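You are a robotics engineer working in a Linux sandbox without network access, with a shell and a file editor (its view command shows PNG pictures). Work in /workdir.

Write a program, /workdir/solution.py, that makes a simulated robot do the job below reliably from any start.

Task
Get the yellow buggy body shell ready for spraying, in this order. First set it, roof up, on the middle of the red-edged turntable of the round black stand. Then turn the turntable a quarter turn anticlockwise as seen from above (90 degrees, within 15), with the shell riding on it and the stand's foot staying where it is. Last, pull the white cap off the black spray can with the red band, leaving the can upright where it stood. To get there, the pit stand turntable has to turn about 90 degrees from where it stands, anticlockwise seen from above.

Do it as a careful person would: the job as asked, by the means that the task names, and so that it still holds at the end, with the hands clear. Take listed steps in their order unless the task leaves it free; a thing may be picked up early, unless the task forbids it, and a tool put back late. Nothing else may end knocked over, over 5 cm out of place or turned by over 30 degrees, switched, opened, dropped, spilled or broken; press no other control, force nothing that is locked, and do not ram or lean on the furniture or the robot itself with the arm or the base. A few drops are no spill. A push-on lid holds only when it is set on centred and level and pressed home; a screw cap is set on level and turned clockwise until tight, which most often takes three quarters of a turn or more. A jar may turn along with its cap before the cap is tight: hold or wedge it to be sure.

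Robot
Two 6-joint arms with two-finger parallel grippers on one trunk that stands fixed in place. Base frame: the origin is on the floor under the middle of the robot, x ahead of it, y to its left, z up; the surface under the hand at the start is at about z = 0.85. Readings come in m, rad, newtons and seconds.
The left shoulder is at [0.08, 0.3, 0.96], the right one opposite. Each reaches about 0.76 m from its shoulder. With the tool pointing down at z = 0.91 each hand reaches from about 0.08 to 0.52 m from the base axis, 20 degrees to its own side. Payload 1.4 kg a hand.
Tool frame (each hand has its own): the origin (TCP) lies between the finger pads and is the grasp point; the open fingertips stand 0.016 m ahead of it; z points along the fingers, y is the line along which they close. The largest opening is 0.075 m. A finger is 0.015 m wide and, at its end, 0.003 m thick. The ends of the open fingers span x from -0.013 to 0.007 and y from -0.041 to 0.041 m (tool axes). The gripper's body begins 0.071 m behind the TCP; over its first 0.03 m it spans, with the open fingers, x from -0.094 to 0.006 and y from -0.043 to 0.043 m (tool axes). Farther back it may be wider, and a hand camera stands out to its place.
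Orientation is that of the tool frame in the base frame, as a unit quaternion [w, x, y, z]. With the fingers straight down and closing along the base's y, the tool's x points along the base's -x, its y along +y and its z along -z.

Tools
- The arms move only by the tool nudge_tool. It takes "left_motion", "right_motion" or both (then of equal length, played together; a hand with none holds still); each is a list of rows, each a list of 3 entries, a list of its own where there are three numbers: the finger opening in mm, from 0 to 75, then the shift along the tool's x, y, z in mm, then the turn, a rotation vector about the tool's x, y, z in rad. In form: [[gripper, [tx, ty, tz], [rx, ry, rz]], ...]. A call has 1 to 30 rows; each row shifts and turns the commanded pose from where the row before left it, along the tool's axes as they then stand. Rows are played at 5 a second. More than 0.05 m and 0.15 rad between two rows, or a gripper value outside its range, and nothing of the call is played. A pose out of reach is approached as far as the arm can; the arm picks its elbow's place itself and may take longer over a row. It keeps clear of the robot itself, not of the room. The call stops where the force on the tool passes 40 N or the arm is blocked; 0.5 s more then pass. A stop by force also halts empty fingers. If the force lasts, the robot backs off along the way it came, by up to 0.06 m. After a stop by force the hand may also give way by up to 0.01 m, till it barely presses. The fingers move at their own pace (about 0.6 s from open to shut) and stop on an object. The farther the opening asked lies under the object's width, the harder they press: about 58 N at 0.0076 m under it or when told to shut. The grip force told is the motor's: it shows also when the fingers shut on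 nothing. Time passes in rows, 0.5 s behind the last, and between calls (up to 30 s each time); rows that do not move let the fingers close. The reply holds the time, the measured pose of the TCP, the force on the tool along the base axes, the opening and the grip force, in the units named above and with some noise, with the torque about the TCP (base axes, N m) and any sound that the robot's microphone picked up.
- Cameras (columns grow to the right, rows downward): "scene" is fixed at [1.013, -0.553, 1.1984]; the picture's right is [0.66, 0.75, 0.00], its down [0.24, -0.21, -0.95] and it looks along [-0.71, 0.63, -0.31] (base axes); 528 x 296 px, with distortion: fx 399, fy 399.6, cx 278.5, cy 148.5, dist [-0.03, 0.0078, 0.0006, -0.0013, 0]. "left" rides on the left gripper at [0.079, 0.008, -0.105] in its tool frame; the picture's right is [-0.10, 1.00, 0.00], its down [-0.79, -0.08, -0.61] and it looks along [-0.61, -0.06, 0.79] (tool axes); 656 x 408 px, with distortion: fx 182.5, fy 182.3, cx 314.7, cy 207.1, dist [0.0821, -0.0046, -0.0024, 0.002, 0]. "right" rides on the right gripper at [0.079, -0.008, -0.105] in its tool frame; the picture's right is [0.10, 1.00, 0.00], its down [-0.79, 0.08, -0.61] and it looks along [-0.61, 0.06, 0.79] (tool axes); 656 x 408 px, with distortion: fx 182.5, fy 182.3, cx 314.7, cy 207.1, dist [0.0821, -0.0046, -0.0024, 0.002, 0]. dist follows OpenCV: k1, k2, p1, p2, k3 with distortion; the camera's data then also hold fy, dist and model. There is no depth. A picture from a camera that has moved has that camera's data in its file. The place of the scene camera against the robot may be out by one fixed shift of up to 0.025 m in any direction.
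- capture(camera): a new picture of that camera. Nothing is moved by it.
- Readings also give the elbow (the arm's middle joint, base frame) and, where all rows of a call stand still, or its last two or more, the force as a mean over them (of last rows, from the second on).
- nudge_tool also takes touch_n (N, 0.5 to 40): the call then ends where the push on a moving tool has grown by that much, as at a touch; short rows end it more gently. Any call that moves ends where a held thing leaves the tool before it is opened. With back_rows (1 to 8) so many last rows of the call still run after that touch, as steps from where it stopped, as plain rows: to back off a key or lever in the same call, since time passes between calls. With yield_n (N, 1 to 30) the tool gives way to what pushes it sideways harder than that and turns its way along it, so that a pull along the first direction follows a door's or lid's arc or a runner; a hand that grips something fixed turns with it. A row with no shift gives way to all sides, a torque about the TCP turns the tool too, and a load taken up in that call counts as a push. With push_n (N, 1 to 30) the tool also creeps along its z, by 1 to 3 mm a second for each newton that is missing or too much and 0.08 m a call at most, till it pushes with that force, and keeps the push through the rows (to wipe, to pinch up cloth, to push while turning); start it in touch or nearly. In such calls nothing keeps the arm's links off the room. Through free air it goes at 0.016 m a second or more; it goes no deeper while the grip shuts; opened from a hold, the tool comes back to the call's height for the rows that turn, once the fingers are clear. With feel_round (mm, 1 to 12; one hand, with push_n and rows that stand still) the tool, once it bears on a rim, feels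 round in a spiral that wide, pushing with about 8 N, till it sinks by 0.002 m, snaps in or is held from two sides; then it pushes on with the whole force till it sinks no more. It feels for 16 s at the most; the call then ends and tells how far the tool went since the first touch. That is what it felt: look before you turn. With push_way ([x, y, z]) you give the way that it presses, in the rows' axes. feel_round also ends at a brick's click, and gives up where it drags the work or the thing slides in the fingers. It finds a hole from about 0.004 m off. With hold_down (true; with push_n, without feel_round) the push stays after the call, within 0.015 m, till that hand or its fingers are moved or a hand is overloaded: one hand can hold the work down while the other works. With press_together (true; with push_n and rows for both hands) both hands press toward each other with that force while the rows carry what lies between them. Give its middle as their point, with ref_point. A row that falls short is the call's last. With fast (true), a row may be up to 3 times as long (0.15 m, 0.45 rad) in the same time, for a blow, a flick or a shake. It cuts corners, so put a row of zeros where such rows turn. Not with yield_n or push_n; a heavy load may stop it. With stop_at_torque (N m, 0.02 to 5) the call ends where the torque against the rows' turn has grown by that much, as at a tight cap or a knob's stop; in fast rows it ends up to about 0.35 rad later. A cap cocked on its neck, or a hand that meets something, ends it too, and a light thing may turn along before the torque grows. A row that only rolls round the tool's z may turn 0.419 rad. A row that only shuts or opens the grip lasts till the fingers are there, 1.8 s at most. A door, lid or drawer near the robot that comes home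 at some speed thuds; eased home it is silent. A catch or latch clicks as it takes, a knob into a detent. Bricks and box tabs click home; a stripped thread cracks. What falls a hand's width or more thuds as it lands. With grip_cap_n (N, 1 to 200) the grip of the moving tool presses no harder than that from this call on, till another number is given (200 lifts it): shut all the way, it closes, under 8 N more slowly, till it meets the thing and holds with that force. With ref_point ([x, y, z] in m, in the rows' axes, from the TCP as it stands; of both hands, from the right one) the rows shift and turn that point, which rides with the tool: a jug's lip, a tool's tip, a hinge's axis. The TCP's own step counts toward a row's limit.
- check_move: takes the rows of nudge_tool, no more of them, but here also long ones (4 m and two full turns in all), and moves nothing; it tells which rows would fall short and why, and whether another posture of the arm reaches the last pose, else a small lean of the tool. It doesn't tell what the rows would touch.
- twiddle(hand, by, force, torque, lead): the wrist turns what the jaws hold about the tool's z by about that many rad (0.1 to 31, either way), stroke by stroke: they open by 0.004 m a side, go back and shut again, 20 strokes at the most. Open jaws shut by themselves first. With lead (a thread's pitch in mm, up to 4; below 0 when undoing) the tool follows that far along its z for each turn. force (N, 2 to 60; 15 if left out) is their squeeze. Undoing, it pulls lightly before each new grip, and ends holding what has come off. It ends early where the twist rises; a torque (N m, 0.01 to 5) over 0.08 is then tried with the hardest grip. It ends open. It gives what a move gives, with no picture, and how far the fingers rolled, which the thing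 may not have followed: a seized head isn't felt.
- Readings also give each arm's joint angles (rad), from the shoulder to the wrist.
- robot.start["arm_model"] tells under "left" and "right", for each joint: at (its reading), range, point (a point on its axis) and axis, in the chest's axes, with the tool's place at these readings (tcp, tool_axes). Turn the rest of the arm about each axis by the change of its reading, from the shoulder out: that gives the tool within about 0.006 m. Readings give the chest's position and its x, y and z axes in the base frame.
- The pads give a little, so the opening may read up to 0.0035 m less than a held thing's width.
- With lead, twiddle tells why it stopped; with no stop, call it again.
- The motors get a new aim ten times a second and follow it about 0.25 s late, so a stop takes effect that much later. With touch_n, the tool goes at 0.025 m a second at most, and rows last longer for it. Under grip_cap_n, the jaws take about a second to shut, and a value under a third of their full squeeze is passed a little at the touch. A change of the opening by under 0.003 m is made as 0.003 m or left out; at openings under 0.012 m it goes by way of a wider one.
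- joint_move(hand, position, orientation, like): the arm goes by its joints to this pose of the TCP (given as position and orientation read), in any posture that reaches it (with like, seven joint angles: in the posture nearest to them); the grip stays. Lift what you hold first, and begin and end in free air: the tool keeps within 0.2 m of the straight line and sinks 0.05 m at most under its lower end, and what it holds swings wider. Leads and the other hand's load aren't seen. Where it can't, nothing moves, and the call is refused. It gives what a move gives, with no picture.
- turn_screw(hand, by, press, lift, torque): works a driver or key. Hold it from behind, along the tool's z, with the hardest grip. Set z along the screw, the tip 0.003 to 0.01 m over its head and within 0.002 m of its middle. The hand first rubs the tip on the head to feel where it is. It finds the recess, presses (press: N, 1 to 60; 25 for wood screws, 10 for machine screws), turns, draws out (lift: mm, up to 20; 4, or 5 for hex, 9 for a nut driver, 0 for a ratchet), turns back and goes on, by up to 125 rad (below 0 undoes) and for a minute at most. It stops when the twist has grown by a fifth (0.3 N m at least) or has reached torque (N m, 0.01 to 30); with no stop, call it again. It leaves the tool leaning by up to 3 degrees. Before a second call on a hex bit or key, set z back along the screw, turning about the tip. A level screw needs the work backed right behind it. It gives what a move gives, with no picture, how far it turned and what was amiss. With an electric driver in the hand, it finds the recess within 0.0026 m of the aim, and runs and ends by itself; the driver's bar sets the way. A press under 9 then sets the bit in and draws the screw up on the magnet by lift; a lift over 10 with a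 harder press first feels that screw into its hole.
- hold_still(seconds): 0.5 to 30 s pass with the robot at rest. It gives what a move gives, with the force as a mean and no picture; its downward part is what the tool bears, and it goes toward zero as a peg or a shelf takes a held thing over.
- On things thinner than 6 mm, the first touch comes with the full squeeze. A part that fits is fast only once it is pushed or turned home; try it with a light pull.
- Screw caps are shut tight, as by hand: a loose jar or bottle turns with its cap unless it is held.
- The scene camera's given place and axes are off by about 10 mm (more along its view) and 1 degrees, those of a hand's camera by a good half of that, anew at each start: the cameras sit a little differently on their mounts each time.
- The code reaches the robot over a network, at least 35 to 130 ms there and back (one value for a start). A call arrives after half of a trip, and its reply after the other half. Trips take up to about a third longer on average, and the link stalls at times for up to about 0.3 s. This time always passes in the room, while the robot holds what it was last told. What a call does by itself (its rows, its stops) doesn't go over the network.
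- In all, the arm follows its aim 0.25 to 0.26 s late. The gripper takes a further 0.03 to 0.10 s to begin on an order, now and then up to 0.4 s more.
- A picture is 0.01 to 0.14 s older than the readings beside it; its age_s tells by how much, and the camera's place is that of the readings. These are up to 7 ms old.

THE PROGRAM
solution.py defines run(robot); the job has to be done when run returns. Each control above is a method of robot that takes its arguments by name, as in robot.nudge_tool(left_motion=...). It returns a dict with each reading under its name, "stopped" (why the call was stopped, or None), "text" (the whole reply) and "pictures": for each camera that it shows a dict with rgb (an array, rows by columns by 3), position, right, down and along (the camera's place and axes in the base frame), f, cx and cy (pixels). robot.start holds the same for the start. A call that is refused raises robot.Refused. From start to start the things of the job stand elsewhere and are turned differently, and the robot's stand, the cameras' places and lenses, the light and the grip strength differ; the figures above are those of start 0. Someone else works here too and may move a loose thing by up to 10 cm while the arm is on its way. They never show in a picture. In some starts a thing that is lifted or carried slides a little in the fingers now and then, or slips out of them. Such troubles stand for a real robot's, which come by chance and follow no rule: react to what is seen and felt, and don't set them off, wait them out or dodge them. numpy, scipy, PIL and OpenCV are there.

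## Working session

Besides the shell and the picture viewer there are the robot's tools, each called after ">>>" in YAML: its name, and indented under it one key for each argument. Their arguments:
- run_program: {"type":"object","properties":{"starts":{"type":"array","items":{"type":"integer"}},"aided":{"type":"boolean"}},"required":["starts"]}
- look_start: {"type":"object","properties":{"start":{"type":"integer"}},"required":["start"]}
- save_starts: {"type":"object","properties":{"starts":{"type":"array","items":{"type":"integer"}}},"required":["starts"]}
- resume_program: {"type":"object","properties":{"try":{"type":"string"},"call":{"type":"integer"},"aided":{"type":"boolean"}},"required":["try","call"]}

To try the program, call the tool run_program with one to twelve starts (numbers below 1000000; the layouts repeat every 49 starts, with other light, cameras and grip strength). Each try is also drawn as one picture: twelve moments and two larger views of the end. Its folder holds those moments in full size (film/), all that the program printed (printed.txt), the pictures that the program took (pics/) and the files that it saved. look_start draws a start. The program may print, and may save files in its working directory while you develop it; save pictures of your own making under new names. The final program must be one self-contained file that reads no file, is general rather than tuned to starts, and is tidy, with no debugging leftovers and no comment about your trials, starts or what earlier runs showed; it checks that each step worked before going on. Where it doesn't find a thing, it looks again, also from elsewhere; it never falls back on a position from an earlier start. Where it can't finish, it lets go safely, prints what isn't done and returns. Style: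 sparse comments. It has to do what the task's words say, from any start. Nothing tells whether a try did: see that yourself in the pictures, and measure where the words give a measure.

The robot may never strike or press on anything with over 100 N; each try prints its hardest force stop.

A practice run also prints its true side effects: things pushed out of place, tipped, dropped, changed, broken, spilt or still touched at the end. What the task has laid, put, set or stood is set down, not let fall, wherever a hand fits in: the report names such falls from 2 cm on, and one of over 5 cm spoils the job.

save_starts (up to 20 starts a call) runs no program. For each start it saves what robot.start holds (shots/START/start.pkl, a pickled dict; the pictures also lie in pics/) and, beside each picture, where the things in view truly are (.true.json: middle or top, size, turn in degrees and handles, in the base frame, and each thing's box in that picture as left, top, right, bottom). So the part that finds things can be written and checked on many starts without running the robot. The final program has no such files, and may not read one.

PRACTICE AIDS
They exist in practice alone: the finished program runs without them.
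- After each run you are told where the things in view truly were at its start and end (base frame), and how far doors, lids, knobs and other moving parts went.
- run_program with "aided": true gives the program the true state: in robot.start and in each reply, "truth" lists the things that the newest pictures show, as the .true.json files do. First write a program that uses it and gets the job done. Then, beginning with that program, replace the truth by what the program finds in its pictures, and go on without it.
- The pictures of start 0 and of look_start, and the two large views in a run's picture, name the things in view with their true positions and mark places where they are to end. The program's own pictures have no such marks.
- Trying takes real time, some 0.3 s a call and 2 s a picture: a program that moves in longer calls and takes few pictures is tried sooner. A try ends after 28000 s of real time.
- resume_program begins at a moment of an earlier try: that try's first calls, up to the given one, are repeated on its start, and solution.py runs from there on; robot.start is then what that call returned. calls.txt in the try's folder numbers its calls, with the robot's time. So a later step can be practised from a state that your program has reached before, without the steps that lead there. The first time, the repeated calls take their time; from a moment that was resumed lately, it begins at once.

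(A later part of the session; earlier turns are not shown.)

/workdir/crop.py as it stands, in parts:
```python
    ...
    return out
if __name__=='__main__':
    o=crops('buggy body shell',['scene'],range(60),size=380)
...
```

View /workdir/v/a.png

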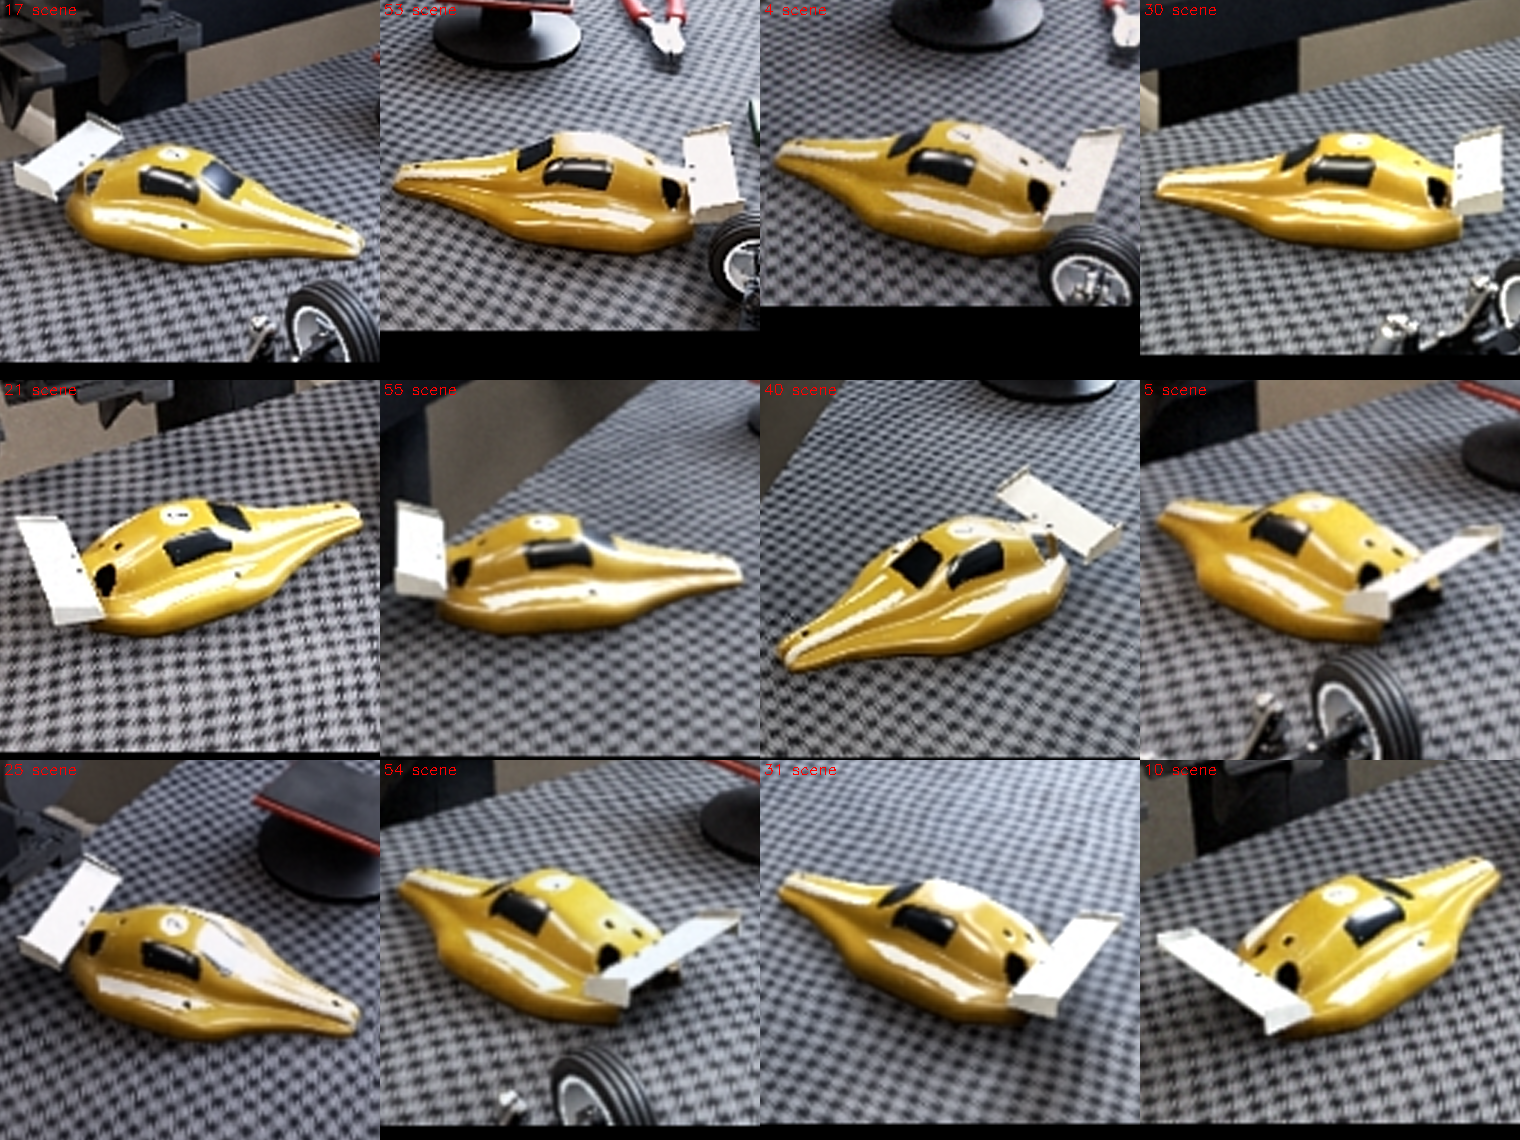

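```bash
cd /workdir; mkdir -p dev; cat > dev/kin.py <<'E'
import numpy as np
from scipy.spatial.transform import Rotation

UP = np.array([0.0, 0.0, 1.0])


def unit(v):
    v = np.asarray(v, float)
    return v / np.linalg.norm(v)


def rot(v):
    return Rotation.from_rotvec(v).as_matrix()


def rotvec(R):
    return Rotation.from_matrix(R).as_rotvec()


def rotz(a):
    c, s = np.cos(a), np.sin(a)
    return np.array([[c, -s, 0], [s, c, 0], [0, 0, 1.0]])


def wrap(a):
    return (a + np.pi) % (2 * np.pi) - np.pi


def frame(R=None, p=None):
    T = np.eye(4)
    if R is not None:
        T[:3, :3] = R
    if p is not None:
        T[:3, 3] = p
    return T


def inv(T):
    return frame(T[:3, :3].T, -T[:3, :3].T @ T[:3, 3])


def apply(T, P):
    return np.asarray(P) @ T[:3, :3].T + T[:3, 3]


def shifted(T, v):
    return frame(T[:3, :3], T[:3, 3] + np.asarray(v))


def tool_frame(p, along, closing):
    z = unit(along)
    y = unit(np.asarray(closing) - z * np.dot(closing, z))
    return frame(np.column_stack([np.cross(y, z), y, z]), p)


class Kinematics:
    """Closed-form model of one arm, taken from the robot's own description of it."""

    def __init__(self, model, chest):
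        self.at = np.array(model["at"])
        self.range = np.array(model["range"])
        P = apply(chest, model["point"])
        A = np.array(model["axis"]) @ chest[:3, :3].T
        tcp = apply(chest, model["tcp"])
        axes = chest[:3, :3] @ np.array(model["tool_axes"]).T
        self.base = np.array([P[0, 0], P[0, 1], P[1, 2]])
        side = unit(A[1])
        ahead = np.cross(side, UP)
        self.azimuth = np.arctan2(ahead[1], ahead[0])
        wrist = P[6] + A[6] * np.dot(P[5] - P[6], A[6])
        self.lead = np.dot(P[1] - self.base, ahead)
        links = [P[3] - P[1], P[4] - P[3], wrist - P[4]]
        self.length = [np.hypot(v @ ahead, v[2]) for v in links]
        self.offset = (tcp - wrist) @ axes
        self.sign = np.array([np.sign(A[0, 2]), 1, 0, 1, 1, np.sign(A[5] @ ahead), np.sign(A[6] @ axes[:, 2])])
        pitch = [np.arctan2(v @ ahead, v[2]) for v in links]
        self.bend = wrap(self._split(axes, self.azimuth)[0] - pitch[2])
        _, swing, roll = self._split(axes, self.azimuth)
        self.zero = np.array([self.azimuth, pitch[0], 0, pitch[1] - pitch[0], wrap(pitch[2] - pitch[1]), swing, roll])

    @staticmethod
    def _split(R, azimuth):
        M = rotz(-azimuth) @ R
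        pitch = np.arctan2(M[0, 2], M[2, 2]) % (2 * np.pi)
        swing = np.arcsin(np.clip(M[1, 2], -1, 1))
        return pitch, swing, np.arctan2(M[1, 0], M[1, 1])

    def solve(self, T):
        """Joint angles for a tool pose and their least distance (rad) from a limit; below 0 if out of reach."""
        w = T[:3, 3] - T[:3, :3] @ self.offset - self.base
        azimuth = np.arctan2(w[1], w[0])
        pitch, swing, roll = self._split(T[:3, :3], azimuth)
        pitch -= self.bend
        a, b, c = self.length
        r = np.hypot(w[0], w[1]) - self.lead - c * np.sin(pitch)
        h = w[2] - c * np.cos(pitch)
        cos_elbow = (r * r + h * h - a * a - b * b) / (2 * a * b)
        elbow = np.arccos(np.clip(cos_elbow, -1, 1))
        upper = np.arctan2(r, h) - np.arctan2(b * np.sin(elbow), a + b * np.cos(elbow))
        angles = np.array([azimuth, upper, 0, elbow, pitch - upper - elbow, swing, roll])
        q = self.at + self.sign * wrap(angles - self.zero)
        room = np.delete(np.minimum(q - self.range[:, 0], self.range[:, 1] - q), 2).min()
        return q, min(room, elbow - 0.3 if cos_elbow < 1 else 0.7 - cos_elbow)

    def joints(self, q):
        """Places of shoulder, elbow, wrist pitch joint and wrist centre, and the tool pose."""
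        g = self.zero + self.sign * (np.asarray(q) - self.at)
        Z = rotz(g[0])
        pts = [self.base + Z[:, 0] * self.lead]
        for length, pitch in zip(self.length, np.cumsum(g[[1, 3, 4]])):
            pts.append(pts[-1] + length * (Z[:, 0] * np.sin(pitch) + UP * np.cos(pitch)))
        R = Z @ rot([0, pitch + self.bend, 0]) @ rot([-g[5], 0, 0]) @ rotz(g[6])
        return np.array(pts), frame(R, pts[-1] + R @ self.offset)
E
cat > dev/t_kin.py <<'E'
import sys,pickle; sys.path.insert(0,'dev')
from kin import *
np.set_printoptions(precision=4,suppress=True)
def poe(m,chest,q):
    T=frame(np.array(m['tool_axes']).T,m['tcp'])
    for i in range(6,-1,-1):
        R=rot(np.array(m['axis'][i])*(q[i]-m['at'][i])); p=np.array(m['point'][i])
        T=frame(R,p-R@p)@T
    return chest@T
rng=np.random.default_rng(0)
for st in [0,6,9,31]:
  s=pickle.load(open(f'shots/{st}/start.pkl','rb'))
  chest=frame(np.array(s['chest axes']).T,s['chest position'])
  for side in ['left','right']:
    m=s['arm_model'][side]; K=Kinematics(m,chest)
    e=[]
    for k in range(200):
        q=np.array([rng.uniform(-1,1),rng.uniform(0,1.2),0,rng.uniform(.8,2),rng.uniform(-1,1.4),rng.uniform(.3,2.8),rng.uniform(-2,2)])
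        T=poe(m,chest,q); q2,room=K.solve(T); _,T2=K.joints(q)
        e.append([np.median(np.abs(q2-q).max()),np.abs(T2-T).max()])
    print(st,side,K.length,K.offset,K.bend,K.lead,np.median(e,0),np.max(e,0))
E
python3 dev/t_kin.py
```

```text
0 left [np.float64(0.26399110830986156), np.float64(0.2521839380967588), np.float64(0.07399771162809178)] [ 0.0441 -0.      0.1664] 0.0006948302702247666 0.020000249598451727 [0.0001 0.    ] [0.0003 0.0001]
0 right [np.float64(0.2639481175151199), np.float64(0.25224246250126037), np.float64(0.07402553677960264)] [ 0.0439 -0.      0.1662] -0.0007057784952526625 0.020000247498519235 [0.0001 0.0001] [0.0003 0.0001]
6 left [np.float64(0.2640355642110636), np.float64(0.2522494954112043), np.float64(0.07399769000000182)] [0.044  0.     0.1663] -4.391568730000017e-06 0.019999996400000976 [0.0001 0.    ] [0.0006 0.0001]
6 right [np.float64(0.2640158215195296), np.float64(0.2522261030381818), np.float64(0.07391961808504821)] [ 0.044  -0.      0.1663] -0.0002101629369017921 0.02001209440661865 [0.0001 0.0001] [0.0004 0.0002]
9 left [np.float64(0.26400630061126273), np.float64(0.25220881357857583), np.float64(0.07392907487658165)] [ 0.044  -0.0001  0.1663] 0.00019759350387760222 0.02000024189867328 [0.0002 0.0001] [0.0008 0.0001]
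9 right [np.float64(0.2639912183962122), np.float64(0.2522366710268588), np.float64(0.074053133687156)] [0.044  0.     0.1663] -0.0008429408002745831 0.019999990000007496 [0.0001 0.0001] [0.0003 0.0001]
31 left [np.float64(0.2640225279788799), np.float64(0.252284799254485), np.float64(0.07397874296000656)] [ 0.0441 -0.      0.1663] 5.134016672414532e-05 0.02002822735559785 [0.0002 0.0001] [0.001  0.0001]
31 right [np.float64(0.26395378067105846), np.float64(0.2522722511044176), np.float64(0.07404123975927913)] [0.044  0.     0.1663] 0.00019668277225237674 0.020024871174487997 [0.0001 0.0001] [0.0003 0.0001]
```

```bash
cd /workdir; cat > dev/t_reach.py <<'E'
import sys,pickle; sys.path.insert(0,'dev')
from kin import *
np.set_printoptions(precision=3,suppress=True,linewidth=200)
s=pickle.load(open(f'shots/0/start.pkl','rb'))
chest=frame(np.array(s['chest axes']).T,s['chest position'])
K=Kinematics(s['arm_model']['right'],chest)
for z in [0.86,0.88,0.93,0.97,1.03,1.1]:
  for roll in [0,90,115]:
    row=[]
    for tilt in [0,10,20,30,40,50,60,75,90]:
        t=np.radians(tilt)
        R=tool_frame([0,0,0],[np.sin(t),0,-np.cos(t)],[0,1,0])[:3,:3]@rotz(np.radians(roll))
        ok=[r for r in np.arange(0.1,0.9,0.005) if K.solve(frame(R,[0.06+r,-0.3,z]))[1]>0.03]
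        row.append(f'{tilt}:{min(ok):.2f}-{max(ok):.2f}' if ok else f'{tilt}:none     ')
    print(z,roll,' '.join(row))
import json
for i in range(49):
    T={}
    for c in ['scene','left','right']:
        for t in json.load(open(f'shots/{i}/pics/000_{c}.true.json'))['things']:
            T.setdefault(t['name'],t)
    sh=np.array(T['buggy body shell']['centre']); st=np.array(T['pit stand top']['top']); can=np.array(T['red spray paint can']['centre'])
    R=np.array([0.06,-0.3]);L=np.array([0.06,0.3])
    az=np.degrees(np.arctan2(*(sh[:2]-R)[::-1]))
    d=lambda a,b:round(float(np.linalg.norm(a[:2]-b[:2])),2)
    print(i,'shell r',d(sh,R),'rel yaw',round((T['buggy body shell']['yaw']+90-az+180)%360-180),'stand R,L',d(st,R),d(st,L),'can R,L',d(can,R),d(can,L),'can-stand',d(can,st),'shell-stand',d(sh,st))
E
python3 dev/t_reach.py
```

```text
0.86 0 0:0.10-0.47 10:0.10-0.51 20:0.10-0.55 30:0.10-0.59 40:0.12-0.64 50:0.21-0.68 60:0.28-0.71 75:0.34-0.75 90:0.53-0.77
0.86 90 0:0.10-0.51 10:0.10-0.55 20:0.10-0.59 30:0.10-0.64 40:0.10-0.67 50:0.10-0.71 60:0.10-0.73 75:0.10-0.76 90:0.11-0.76
0.86 115 0:0.10-0.53 10:0.10-0.57 20:0.10-0.61 30:0.10-0.65 40:0.10-0.69 50:0.10-0.72 60:0.10-0.74 75:0.11-0.76 90:0.11-0.75
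0.88 0 0:0.10-0.46 10:0.10-0.50 20:0.10-0.54 30:0.10-0.59 40:0.11-0.63 50:0.15-0.67 60:0.26-0.71 75:0.33-0.75 90:0.51-0.77
0.88 90 0:0.10-0.50 10:0.10-0.54 20:0.10-0.59 30:0.10-0.63 40:0.10-0.67 50:0.10-0.71 60:0.10-0.73 75:0.10-0.76 90:0.11-0.76
0.88 115 0:0.10-0.52 10:0.10-0.56 20:0.10-0.61 30:0.10-0.65 40:0.10-0.69 50:0.10-0.72 60:0.10-0.74 75:0.11-0.76 90:0.11-0.76
0.93 0 0:0.10-0.43 10:0.10-0.48 20:0.10-0.52 30:0.10-0.57 40:0.10-0.62 50:0.13-0.66 60:0.17-0.70 75:0.30-0.74 90:0.41-0.77
0.93 90 0:0.10-0.47 10:0.10-0.52 20:0.10-0.57 30:0.10-0.61 40:0.11-0.66 50:0.12-0.70 60:0.14-0.73 75:0.10-0.76 90:0.11-0.77
0.93 115 0:0.10-0.49 10:0.10-0.54 20:0.10-0.59 30:0.10-0.63 40:0.12-0.68 50:0.13-0.71 60:0.14-0.74 75:0.11-0.76 90:0.11-0.77
0.97 0 0:0.10-0.39 10:0.10-0.46 20:0.10-0.50 30:0.10-0.55 40:0.10-0.60 50:0.10-0.64 60:0.15-0.69 75:0.21-0.74 90:0.34-0.77
0.97 90 0:0.10-0.43 10:0.10-0.50 20:0.10-0.55 30:0.10-0.60 40:0.12-0.64 50:0.13-0.68 60:0.15-0.72 75:0.16-0.75 90:0.42-0.77
0.97 115 0:0.12-0.45 10:0.10-0.53 20:0.10-0.57 30:0.12-0.62 40:0.13-0.66 50:0.14-0.70 60:0.15-0.73 75:0.16-0.76 90:0.11-0.77
1.03 0 0:none      10:0.13-0.39 20:0.10-0.46 30:0.10-0.51 40:0.10-0.56 50:0.10-0.61 60:0.13-0.66 75:0.18-0.72 90:0.23-0.76
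1.03 90 0:none      10:0.15-0.44 20:0.13-0.51 30:0.12-0.56 40:0.13-0.61 50:0.14-0.66 60:0.15-0.70 75:0.17-0.74 90:0.32-0.76
1.03 115 0:none      10:0.17-0.46 20:0.14-0.54 30:0.13-0.59 40:0.14-0.63 50:0.15-0.68 60:0.16-0.71 75:0.17-0.75 90:0.34-0.77
1.1 0 0:none      10:none      20:0.21-0.35 30:0.14-0.45 40:0.10-0.51 50:0.10-0.56 60:0.13-0.62 75:0.15-0.69 90:0.19-0.73
1.1 90 0:none      10:none      20:0.22-0.43 30:0.16-0.51 40:0.15-0.56 50:0.15-0.62 60:0.16-0.66 75:0.17-0.72 90:0.20-0.75
1.1 115 0:none      10:none      20:0.22-0.46 30:0.17-0.53 40:0.16-0.59 50:0.16-0.64 60:0.17-0.68 75:0.17-0.73 90:0.22-0.75
0 shell r 0.49 rel yaw -74 stand R,L 0.52 0.58 can R,L 0.69 0.5 can-stand 0.23 shell-stand 0.19
1 shell r 0.58 rel yaw -49 stand R,L 0.61 0.66 can R,L 0.72 0.54 can-stand 0.24 shell-stand 0.2
2 shell r 0.5 rel yaw -21 stand R,L 0.55 0.55 can R,L 0.65 0.42 can-stand 0.22 shell-stand 0.16
3 shell r 0.63 rel yaw -14 stand R,L 0.64 0.64 can R,L 0.72 0.5 can-stand 0.23 shell-stand 0.15
4 shell r 0.57 rel yaw -2 stand R,L 0.57 0.62 can R,L 0.65 0.47 can-stand 0.22 shell-stand 0.24
5 shell r 0.52 rel yaw 5 stand R,L 0.57 0.62 can R,L 0.56 0.46 can-stand 0.18 shell-stand 0.22
6 shell r 0.46 rel yaw -129 stand R,L 0.55 0.65 can R,L 0.55 0.42 can-stand 0.25 shell-stand 0.33
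7 shell r 0.46 rel yaw -28 stand R,L 0.57 0.62 can R,L 0.78 0.55 can-stand 0.3 shell-stand 0.23
8 shell r 0.57 rel yaw 86 stand R,L 0.61 0.66 can R,L 0.71 0.56 can-stand 0.21 shell-stand 0.28
9 shell r 0.49 rel yaw -87 stand R,L 0.52 0.58 can R,L 0.67 0.38 can-stand 0.32 shell-stand 0.19
10 shell r 0.49 rel yaw -87 stand R,L 0.57 0.62 can R,L 0.59 0.49 can-stand 0.16 shell-stand 0.21
11 shell r 0.49 rel yaw -15 stand R,L 0.59 0.59 can R,L 0.75 0.55 can-stand 0.22 shell-stand 0.19
12 shell r 0.45 rel yaw -27 stand R,L 0.59 0.59 can R,L 0.8 0.56 can-stand 0.28 shell-stand 0.18
13 shell r 0.38 rel yaw -180 stand R,L 0.52 0.58 can R,L 0.74 0.49 can-stand 0.31 shell-stand 0.2
14 shell r 0.61 rel yaw -86 stand R,L 0.61 0.66 can R,L 0.61 0.48 can-stand 0.2 shell-stand 0.25
15 shell r 0.47 rel yaw -25 stand R,L 0.55 0.55 can R,L 0.67 0.38 can-stand 0.26 shell-stand 0.26
16 shell r 0.47 rel yaw -37 stand R,L 0.59 0.59 can R,L 0.67 0.38 can-stand 0.29 shell-stand 0.3
17 shell r 0.51 rel yaw -152 stand R,L 0.57 0.62 can R,L 0.58 0.5 can-stand 0.14 shell-stand 0.25
18 shell r 0.58 rel yaw 128 stand R,L 0.69 0.59 can R,L 0.74 0.44 can-stand 0.23 shell-stand 0.28
19 shell r 0.48 rel yaw -11 stand R,L 0.57 0.62 can R,L 0.66 0.57 can-stand 0.14 shell-stand 0.2
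20 shell r 0.53 rel yaw -142 stand R,L 0.57 0.62 can R,L 0.7 0.44 can-stand 0.3 shell-stand 0.36
21 shell r 0.49 rel yaw -99 stand R,L 0.57 0.62 can R,L 0.58 0.49 can-stand 0.15 shell-stand 0.2
22 shell r 0.51 rel yaw -129 stand R,L 0.64 0.64 can R,L 0.65 0.48 can-stand 0.19 shell-stand 0.36
23 shell r 0.55 rel yaw 120 stand R,L 0.55 0.65 can R,L 0.57 0.43 can-stand 0.25 shell-stand 0.24
24 shell r 0.52 rel yaw -9 stand R,L 0.61 0.66 can R,L 0.71 0.51 can-stand 0.26 shell-stand 0.32
25 shell r 0.51 rel yaw -175 stand R,L 0.57 0.62 can R,L 0.78 0.56 can-stand 0.3 shell-stand 0.17
26 shell r 0.5 rel yaw -65 stand R,L 0.59 0.69 can R,L 0.7 0.61 can-stand 0.2 shell-stand 0.21
27 shell r 0.42 rel yaw -27 stand R,L 0.52 0.58 can R,L 0.62 0.37 can-stand 0.28 shell-stand 0.22
28 shell r 0.45 rel yaw 103 stand R,L 0.57 0.62 can R,L 0.56 0.42 can-stand 0.22 shell-stand 0.2
29 shell r 0.5 rel yaw -120 stand R,L 0.57 0.62 can R,L 0.67 0.57 can-stand 0.15 shell-stand 0.32
30 shell r 0.5 rel yaw 43 stand R,L 0.59 0.59 can R,L 0.62 0.41 can-stand 0.21 shell-stand 0.29
31 shell r 0.5 rel yaw -24 stand R,L 0.59 0.59 can R,L 0.69 0.42 can-stand 0.27 shell-stand 0.36
32 shell r 0.45 rel yaw -95 stand R,L 0.5 0.61 can R,L 0.69 0.52 can-stand 0.28 shell-stand 0.32
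33 shell r 0.48 rel yaw 70 stand R,L 0.61 0.66 can R,L 0.78 0.54 can-stand 0.32 shell-stand 0.25
34 shell r 0.5 rel yaw -71 stand R,L 0.59 0.69 can R,L 0.66 0.5 can-stand 0.27 shell-stand 0.21
35 shell r 0.58 rel yaw 133 stand R,L 0.61 0.66 can R,L 0.65 0.57 can-stand 0.14 shell-stand 0.22
36 shell r 0.42 rel yaw -67 stand R,L 0.57 0.62 can R,L 0.75 0.52 can-stand 0.3 shell-stand 0.24
37 shell r 0.42 rel yaw 90 stand R,L 0.57 0.62 can R,L 0.69 0.42 can-stand 0.31 shell-stand 0.23
38 shell r 0.51 rel yaw 82 stand R,L 0.57 0.62 can R,L 0.65 0.39 can-stand 0.3 shell-stand 0.21
39 shell r 0.36 rel yaw -59 stand R,L 0.52 0.58 can R,L 0.57 0.35 can-stand 0.26 shell-stand 0.33
40 shell r 0.56 rel yaw 64 stand R,L 0.59 0.69 can R,L 0.69 0.6 can-stand 0.2 shell-stand 0.36
41 shell r 0.57 rel yaw -57 stand R,L 0.59 0.69 can R,L 0.63 0.58 can-stand 0.15 shell-stand 0.22
42 shell r 0.51 rel yaw 89 stand R,L 0.55 0.65 can R,L 0.71 0.56 can-stand 0.26 shell-stand 0.22
43 shell r 0.49 rel yaw 32 stand R,L 0.59 0.69 can R,L 0.63 0.52 can-stand 0.23 shell-stand 0.22
44 shell r 0.52 rel yaw 134 stand R,L 0.55 0.65 can R,L 0.63 0.53 can-stand 0.2 shell-stand 0.21
45 shell r 0.5 rel yaw 175 stand R,L 0.61 0.66 can R,L 0.76 0.51 can-stand 0.32 shell-stand 0.29
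46 shell r 0.54 rel yaw 163 stand R,L 0.61 0.66 can R,L 0.6 0.47 can-stand 0.21 shell-stand 0.28
47 shell r 0.47 rel yaw -99 stand R,L 0.55 0.65 can R,L 0.62 0.49 can-stand 0.22 shell-stand 0.25
48 shell r 0.54 rel yaw -96 stand R,L 0.57 0.62 can R,L 0.67 0.45 can-stand 0.26 shell-stand 0.24
```

```bash
cd /workdir; cat > dev/arm0.py <<'E'
import pickle
np.set_printoptions(precision=4, suppress=True, linewidth=200)
LOG = []
def pose_of(r, side):
    w, x, y, z = r[side + "_orientation"]
    return frame(Rotation.from_quat([x, y, z, w]).as_matrix(), r[side + "_position"])

class A0:
    def __init__(self, robot, side):
        self.robot, self.side = robot, side
        s = robot.start
        self.r = s
        self.cmd = pose_of(s, side)
        self.grip = s[side + '_opening'] * 1000
        if 'arm_model' in s:
            self.K = Kinematics(s["arm_model"][side], frame(np.array(s["chest axes"]).T, s["chest position"]))
    def pose(self): return pose_of(self.r, self.side)
    def go(self, T, grip=None, step=0.02, turn=0.08, hold=0, tag='', **kw):
        if grip is not None: self.grip = grip
        d = T[:3, 3] - self.cmd[:3, 3]; w = rotvec(self.cmd[:3, :3].T @ T[:3, :3])
        n = int(max(1, np.ceil(max(np.linalg.norm(d) / step, np.linalg.norm(w) / turn))))
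        rows = [[min(75, self.grip), list(map(float, 1000 * (self.cmd[:3, :3] @ rot(w * i / n)).T @ d / n)), list(map(float, w / n))] for i in range(n)]
        rows += [[min(75, self.grip), [0, 0, 0], [0, 0, 0]]] * hold
        for i in range(0, len(rows), 30):
            self.r = self.robot.nudge_tool(**{self.side + "_motion": rows[i:i + 30]}, **kw)
            if self.r['stopped']: break
        self.cmd = T.copy()
        P = self.pose()
        print(tag, self.side, 't', self.r['time_s'], 'room %.2f' % self.K.solve(T)[1], 'pos', P[:3, 3], 'err', (P[:3, 3] - T[:3, 3]) * 1000, np.degrees(rotvec(P[:3, :3] @ T[:3, :3].T)).round(1), 'F', self.r[self.side + '_force'], 'op', self.r[self.side + '_opening'], self.r[self.side + '_finger_force'], self.r['stopped'], list(self.r.get('pictures', {})))
        if self.r['stopped']: print(self.r['text'])
        return self.r
    def snap(self, cam=None, tag=''):
        r = self.robot.capture(camera=cam or self.side)
        r = dict(r); r['tag'] = tag; r['cmd'] = self.cmd
        LOG.append(r)
        pickle.dump(LOG, open('log.pkl', 'wb'))
        return r

def truth(r, name):
    t = r['truth']
    t = t['things'] if isinstance(t, dict) else t
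    for a in t:
        if a['name'] == name: return a

def aim(p, tilt, az, roll=0):
    t, a = np.radians(tilt), np.radians(az)
    T = tool_frame(p, [np.sin(t) * np.cos(a), np.sin(t) * np.sin(a), -np.cos(t)], [-np.sin(a), np.cos(a), 0])
    return T @ frame(rotz(np.radians(roll)))
E
cat > dev/e1.py <<'E'
def run(robot):
    print(robot.start.keys()); print(str(robot.start['truth'])[:300])
    R = A0(robot, 'right')
    for i in range(3): R.go(R.cmd, hold=1)
    print(R.r['text'])
    r = R.snap(); print(r.keys(), r['text'])
    R.go(shifted(R.cmd, [0, 0, 0.08]))
    for i in range(2): R.go(R.cmd, hold=1)
    c = np.array(truth(robot.start, 'buggy body shell')['centre'])
    for tilt, az, roll, d in [(20, 0, 0, [-0.03, 0, 0.10]), (20, 0, 0, [-0.03, 0, 0.06]), (30, 0, 0, [0.03, 0, 0.10]), (45, 0, 0, [0.06, 0, 0.13]), (30, 0, 60, [0.02, 0, 0.08]), (30, 0, 100, [0.02, 0, 0.08]), (30, 0, -60, [0.02, 0, 0.08]), (30, 0, -100, [0.02, 0, 0.08]), (10, 0, 0, [-0.08, 0, 0.05])]:
        R.go(aim(c + d, tilt, az, roll), hold=1)
        R.snap()
    R.go(aim(c + [-0.05, 0, 0.14], 30, 0, 0), hold=1)
    s = np.array(truth(robot.start, 'pit stand top')['top'])
    for tilt, az, roll, d in [(35, 25, 0, [-0.03, -0.02, 0.10]), (35, 25, 0, [0.0, 0, 0.06]), (40, 25, 0, [0.04, 0.02, 0.10]), (30, 25, 0, [-0.08, -0.04, 0.04])]:
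        R.go(aim(s + d, tilt, az, roll), hold=1)
        R.snap()
    R.snap('scene')
E
cat dev/kin.py dev/arm0.py dev/e1.py > solution.py
```

```text
(no output)
```

>>> run_program:
  starts: [0]
  aided: true

```text
start 0: the program ran to its end; ended at 48 s after 36 calls; force stops 0; side effects: none; picture: runs/005_start0/film.png
truly, at the start (base frame, m): buggy body shell middle [0.542, -0.24, 0.872], turned -157.0 degrees; pit stand top top [0.52, -0.05, 0.902], turned -90.0 degrees; pit stand turntable middle [0.52, -0.05, 0.897], turned to -0.0 degrees (shut 0.0, open 360.0); red spray paint can middle [0.548, 0.181, 0.939], turned -96.0 degrees; lid middle [0.548, 0.181, 1.023], turned -96.0 degrees; pit stand middle [0.52, -0.05, 0.871], turned -90.0 degrees; kitchen scale tare button middle [0.654, 0.185, 0.869], slid to -0.0 (shut 0.0, open 0.002); ribbed front wheel middle [0.688, -0.352, 0.877], turned -3.0 degrees; steering knuckle middle [0.688, -0.358, 0.877], turned to -0.0 degrees (shut -25.0, open 25.0); front suspension arm middle [0.686, -0.386, 0.875], turned to -0.1 degrees (shut -2.0, open 11.0); tie rod middle [0.702, -0.381, 0.877], slid to -0.0 (shut -0.007, open 0.007); front suspension arm middle [0.688, -0.463, 0.875], turned to -0.1 degrees (shut -2.0, open 11.0); kitchen scale middle [0.74, 0.24, 0.859], turned -90.0 degrees; steering knuckle middle [0.69, -0.49, 0.877], turned to -0.0 degrees (shut -25.0, open 25.0); servo tester switch middle [0.722, -0.161, 0.868], slid to 0.0 (shut 0.0, open 0.008); tie rod middle [0.705, -0.468, 0.877], slid to -0.0 (shut -0.007, open 0.007)
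truly, at the end (base frame, m): buggy body shell middle [0.542, -0.24, 0.872], turned -157.0 degrees; pit stand top top [0.52, -0.05, 0.902], turned -90.0 degrees; pit stand turntable middle [0.52, -0.05, 0.897], turned to -0.0 degrees (shut 0.0, open 360.0); red spray paint can middle [0.548, 0.181, 0.939], turned -96.0 degrees; pit stand middle [0.52, -0.05, 0.871], turned -90.0 degrees; pliers middle [0.638, 0.008, 0.858], turned -84.0 degrees; lid middle [0.548, 0.181, 1.023], turned -96.0 degrees; kitchen scale tare button middle [0.654, 0.185, 0.869], slid to -0.0 (shut 0.0, open 0.002); servo tester switch middle [0.722, -0.161, 0.868], slid to 0.0 (shut 0.0, open 0.008); servo tester knob middle [0.739, -0.165, 0.872], turned to -0.0 degrees (shut -70.0, open 70.0); servo tester middle [0.74, -0.165, 0.86], turned -90.0 degrees; kitchen scale middle [0.74, 0.24, 0.859], turned -90.0 degrees; wheel nut middle [0.688, -0.343, 0.878], turned -3.0 degrees; ribbed front wheel middle [0.688, -0.352, 0.877], turned -3.0 degrees; steering knuckle middle [0.688, -0.358, 0.877], turned to -0.0 degrees (shut -25.0, open 25.0); front suspension arm middle [0.686, -0.386, 0.875], turned to -0.1 degrees (shut -2.0, open 11.0)
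truly, parts that move: pit stand turntable turns from 0 (shut) to 360 (open) degrees: -0 at the start, -0 to -0 on the way, -0 at the end; kitchen scale tare button slides from 0 (shut) to 2 (open) mm: -0 at the start, -0 to -0 on the way, -0 at the end; steering knuckle turns from -25 (shut) to 25 (open) degrees: -0 at the start, -0 to -0 on the way, -0 at the end; front suspension arm turns from -2 (shut) to 11 (open) degrees: -0.1 at the start, -0.1 to -0.1 on the way, -0.1 at the end; tie rod slides from -7 (shut) to 7 (open) mm: -0 at the start, -0 to -0 on the way, -0 at the end; front suspension arm turns from -2 (shut) to 11 (open) degrees: -0.1 at the start, -0.1 to -0.1 on the way, -0.1 at the end; steering knuckle turns from -25 (shut) to 25 (open) degrees: -0 at the start, -0 to -0 on the way, -0 at the end; servo tester switch slides from 0 (shut) to 8 (open) mm: 0 at the start, 0 to 0 on the way, 0 at the end
]
right joints allow a turn about the tool's z of: [2.094, -2.094]
chest position: [-0.0002, -0.0001, 0.9598]
chest axes: [[1.0, 0.0, 0.0], [0.0, 1.0, 0.0], [0.0, 0.0, 1.0]]
dict_keys(['stopped', 'text', 'taken', 'truth', 'pictures', 'tag', 'cmd']) taken
 right t 4.6 room 0.19 pos [ 0.3971 -0.2972  0.958 ] err [-0.5  0.1 -6.5] [0.1 1.  0. ] F [-1.7, 0.0, -2.7] op 0.0749 0.0 None []
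 right t 5.6 room 0.19 pos [ 0.3971 -0.297   0.9581] err [-0.5  0.3 -6.4] [0.1 1.  0.1] F [1.1, -0.2, -3.2] op 0.0749 0.1 None []
 right t 6.6 room 0.19 pos [ 0.3972 -0.297   0.9582] err [-0.4  0.3 -6.3] [0.1 1.  0.1] F [0.4, -0.4, -1.6] op 0.0749 0.0 None []
 right t 8.8 room 0.42 pos [ 0.5102 -0.2415  0.9746] err [-1.8 -1.5  2.6] [0.5 0.2 0.2] F [-6.8, -1.0, -3.7] op 0.0749 0.0 None []
 right t 10.4 room 0.58 pos [ 0.5126 -0.2409  0.9342] err [ 0.6 -0.9  2.2] [0.4 0.3 0.2] F [2.0, 0.2, 1.8] op 0.0749 0.0 None []
 right t 12.1 room 0.45 pos [ 0.5716 -0.2393  0.9757] err [-0.4  0.7  3.7] [ 0.5 -0.3 -0.1] F [-11.4, -1.7, -4.7] op 0.0749 0.1 None []
 right t 13.8 room 0.66 pos [ 0.602  -0.2407  0.9956] err [-0.  -0.7 -6.4] [ 0.1  1.  -0.1] F [5.3, 0.7, 2.2] op 0.0749 0.1 None []
 right t 17.5 room 0.80 pos [ 0.5628 -0.2402  0.9459] err [ 0.8 -0.2 -6.1] [-0.5  0.7  0.2] F [5.8, 1.2, 0.7] op 0.0749 0.0 None []
 right t 20.3 room 0.28 pos [ 0.5619 -0.2395  0.9463] err [-0.1  0.5 -5.7] [-0.2  0.7  0.4] F [-1.2, 0.1, -1.6] op 0.0749 0.0 None []
 right t 28.8 room 0.76 pos [ 0.5616 -0.2411  0.9461] err [-0.4 -1.1 -5.9] [ 0.3  0.8 -0.2] F [3.9, 0.3, 0.6] op 0.0749 0.0 None []
 right t 31.6 room 0.53 pos [ 0.562 -0.241  0.946] err [ 0. -1. -6.] [ 0.4  1.  -0.2] F [3.2, 0.6, 0.2] op 0.0749 0.1 None []
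 right t 37.1 room 0.45 pos [ 0.4638 -0.2402  0.9175] err [ 1.8 -0.2 -4.5] [-0.4  0.7  0.2] F [3.6, 1.1, 0.2] op 0.0749 0.0 None []
 right t 39.0 room 0.59 pos [ 0.4907 -0.2407  1.0047] err [-1.3 -0.7 -7.3] [ 0.4  1.6 -0.1] F [-1.0, 0.1, -1.8] op 0.0749 0.1 None []
 right t 41.7 room 0.71 pos [ 0.491  -0.0727  1.005 ] err [ 1.  -2.7  3. ] [ 0.2 -0.1 -0.5] F [-4.7, -2.9, -2.5] op 0.0749 0.0 None []
 right t 43.2 room 0.64 pos [ 0.5189 -0.0537  0.9645] err [-1.1 -3.7  2.5] [-0.   0.3 -0.2] F [-5.3, -3.4, -2.3] op 0.0749 0.0 None []
 right t 44.9 room 0.23 pos [ 0.5611 -0.0307  1.007 ] err [ 1.1 -0.7  5. ] [ 0.6 -0.6 -0.3] F [-6.8, -3.3, -2.7] op 0.0749 0.1 None []
 right t 47.5 room 0.88 pos [ 0.4412 -0.0924  0.9381] err [ 1.2 -2.4 -3.9] [-0.3  0.5 -0.3] F [4.0, 2.0, 0.9] op 0.0749 0.1 None []
```

```bash
cd /workdir; head -c 2500 runs/005_start0/printed.txt; ls runs/005_start0 runs/005_start0/pics | head -30; cat > mont.py <<'E'
import sys,glob,cv2,numpy as np
def mont(ims,cols,out='v/a.png',w=None,labels=None):
    if w: ims=[cv2.resize(i,(w,int(ims[0].shape[0]*w/ims[0].shape[1])),interpolation=cv2.INTER_AREA if w<i.shape[1] else cv2.INTER_CUBIC) for i in ims]
    H,W=ims[0].shape[:2]; ims=[cv2.resize(i,(W,H)) for i in ims]
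    for k,i in enumerate(ims): cv2.putText(i,str(labels[k] if labels else k),(4,16),0,0.55,(0,0,255),2)
    while len(ims)%cols: ims.append(np.zeros_like(ims[0]))
    cv2.imwrite(out,np.vstack([np.hstack(ims[r:r+cols]) for r in range(0,len(ims),cols)]))
if __name__=='__main__':
    fs=sys.argv[3:]
    mont([cv2.imread(f) for f in fs],int(sys.argv[1]),w=int(sys.argv[2]),labels=[f.split('/')[-1][:-4] for f in fs])
E
python3 mont.py 3 600 $(ls runs/005_start0/pics/*right.png | tail -13 | head -12)
```

```text
dict_keys(['stopped', 'text', 'time_s', 'left_position', 'left_orientation', 'left_force', 'left_torque', 'left_opening', 'left_finger_force', 'left_joint angles', 'left_elbow', 'right_position', 'right_orientation', 'right_force', 'right_torque', 'right_opening', 'right_finger_force', 'right_joint angles', 'right_elbow', 'chest position', 'chest axes', 'truth', 'pictures', 'arm_model'])
[{'name': 'buggy body shell', 'centre': [0.542, -0.24, 0.872], 'size': [0.098, 0.207, 0.044], 'yaw': -157.0, 'tilt': 0, 'foot_top_z': [0.85, 0.895]}, {'name': 'pit stand top', 'top': [0.52, -0.05, 0.902], 'size': [0.07, 0.104], 'yaw': -90.0}, {'name': 'pit stand turntable', 'centre': [0.52, -0.05, 0
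 right t 1.0 room 0.49 pos [ 0.3976 -0.297   0.8845] err [0.  0.3 0. ] [0.1 0.  0. ] F [-0.1, 0.7, -0.4] op 0.0749 0.1 None []
 right t 2.0 room 0.49 pos [ 0.3976 -0.297   0.8845] err [0.  0.3 0. ] [0.1 0.  0. ] F [-0.2, -0.5, -0.5] op 0.0749 0.1 None []
 right t 3.0 room 0.49 pos [ 0.3976 -0.297   0.8845] err [0.  0.3 0. ] [0.1 0.  0. ] F [0.3, 0.8, -0.4] op 0.0749 0.0 None []
time_s: 3.0
left_position: [0.398, 0.3031, 0.8854]
left_orientation: [0.002, 0.0, 1.0, 0.003]
left_force: [-0.3, -0.3, 0.8]
left_mean force: [0.14, 0.03, 0.18]
left_torque: [0.01, -0.01, -0.01]
left_opening: 0.0749
left_finger_force: 0.1
left_joint angles: [-0.005, 0.466, 0.0, 1.627, 1.044, 1.576, -0.005]
left_elbow: [0.1981, 0.3009, 1.196]
right_position: [0.3976, -0.297, 0.8845]
right_orientation: [0.002, -0.004, 1.0, 0.004]
right_force: [0.3, 0.8, -0.4]
right_mean force: [0.19, 0.06, 0.01]
right_torque: [-0.03, 0.01, -0.01]
right_opening: 0.0749
right_finger_force: 0.0
right_joint angles: [0.005, 0.468, 0.0, 1.628, 1.042, 1.562, -0.003]
right_elbow: [0.199, -0.2991, 1.1959]
right joints allow a turn about the tool's z of: [2.094, -2.094]
chest position: [-0.0002, -0.0001, 0.9598]
chest axes: [[1.0, 0.0, 0.0], [0.0, 1.0, 0.0], [0.0, 0.0, 1.0]]
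dict_keys(['stopped', 'text', 'taken', 'truth', 'pictures', 'tag', 'cmd']) taken
 right t 4.6 room 0.19 pos [ 0.3971 -0.2972  0.958 ] err [-0.5  0.1 -6.5] [0.1 1.  0. ] F [-1.7, 0.0, -2.7] op 0.0749 0.0 None []
 right t 5.6 room 0.19 pos [ 0.3971 -0.297   0.9581] err [-0.5  0.3 -6.4] [0.1 1.  0.1] F [1.1, -0.2, -3.2] op 0.0749 0.1 None []
 right t 6.6 room 0.19 pos [ 0.3972 -0.297   0.9582] err [-0.4  0.3 -6.3] [0.1 1.  0.1] F [0.4, -0.4, -1.6] op 0.0749 0.0 None []
 right t 8.8 room 0.42 pos [ 0.5102 -0.2415  0.9746] err [-1.8 -1.5  2.6] [0.5 0.2 0.2] F [-6.8, -runs/005_start0:
calls.txt
film
film.png
log.pkl
pics
printed.txt
solution.py

runs/005_start0/pics:
000_left.json
000_left.png
000_right.json
000_right.png
000_scene.json
000_scene.png
004_right.json
004_right.png
010_right.json
010_right.png
012_right.json
012_right.png
015_right.json
015_right.png
017_right.json
017_right.png
020_right.json
020_right.png
022_right.json
022_right.png
```

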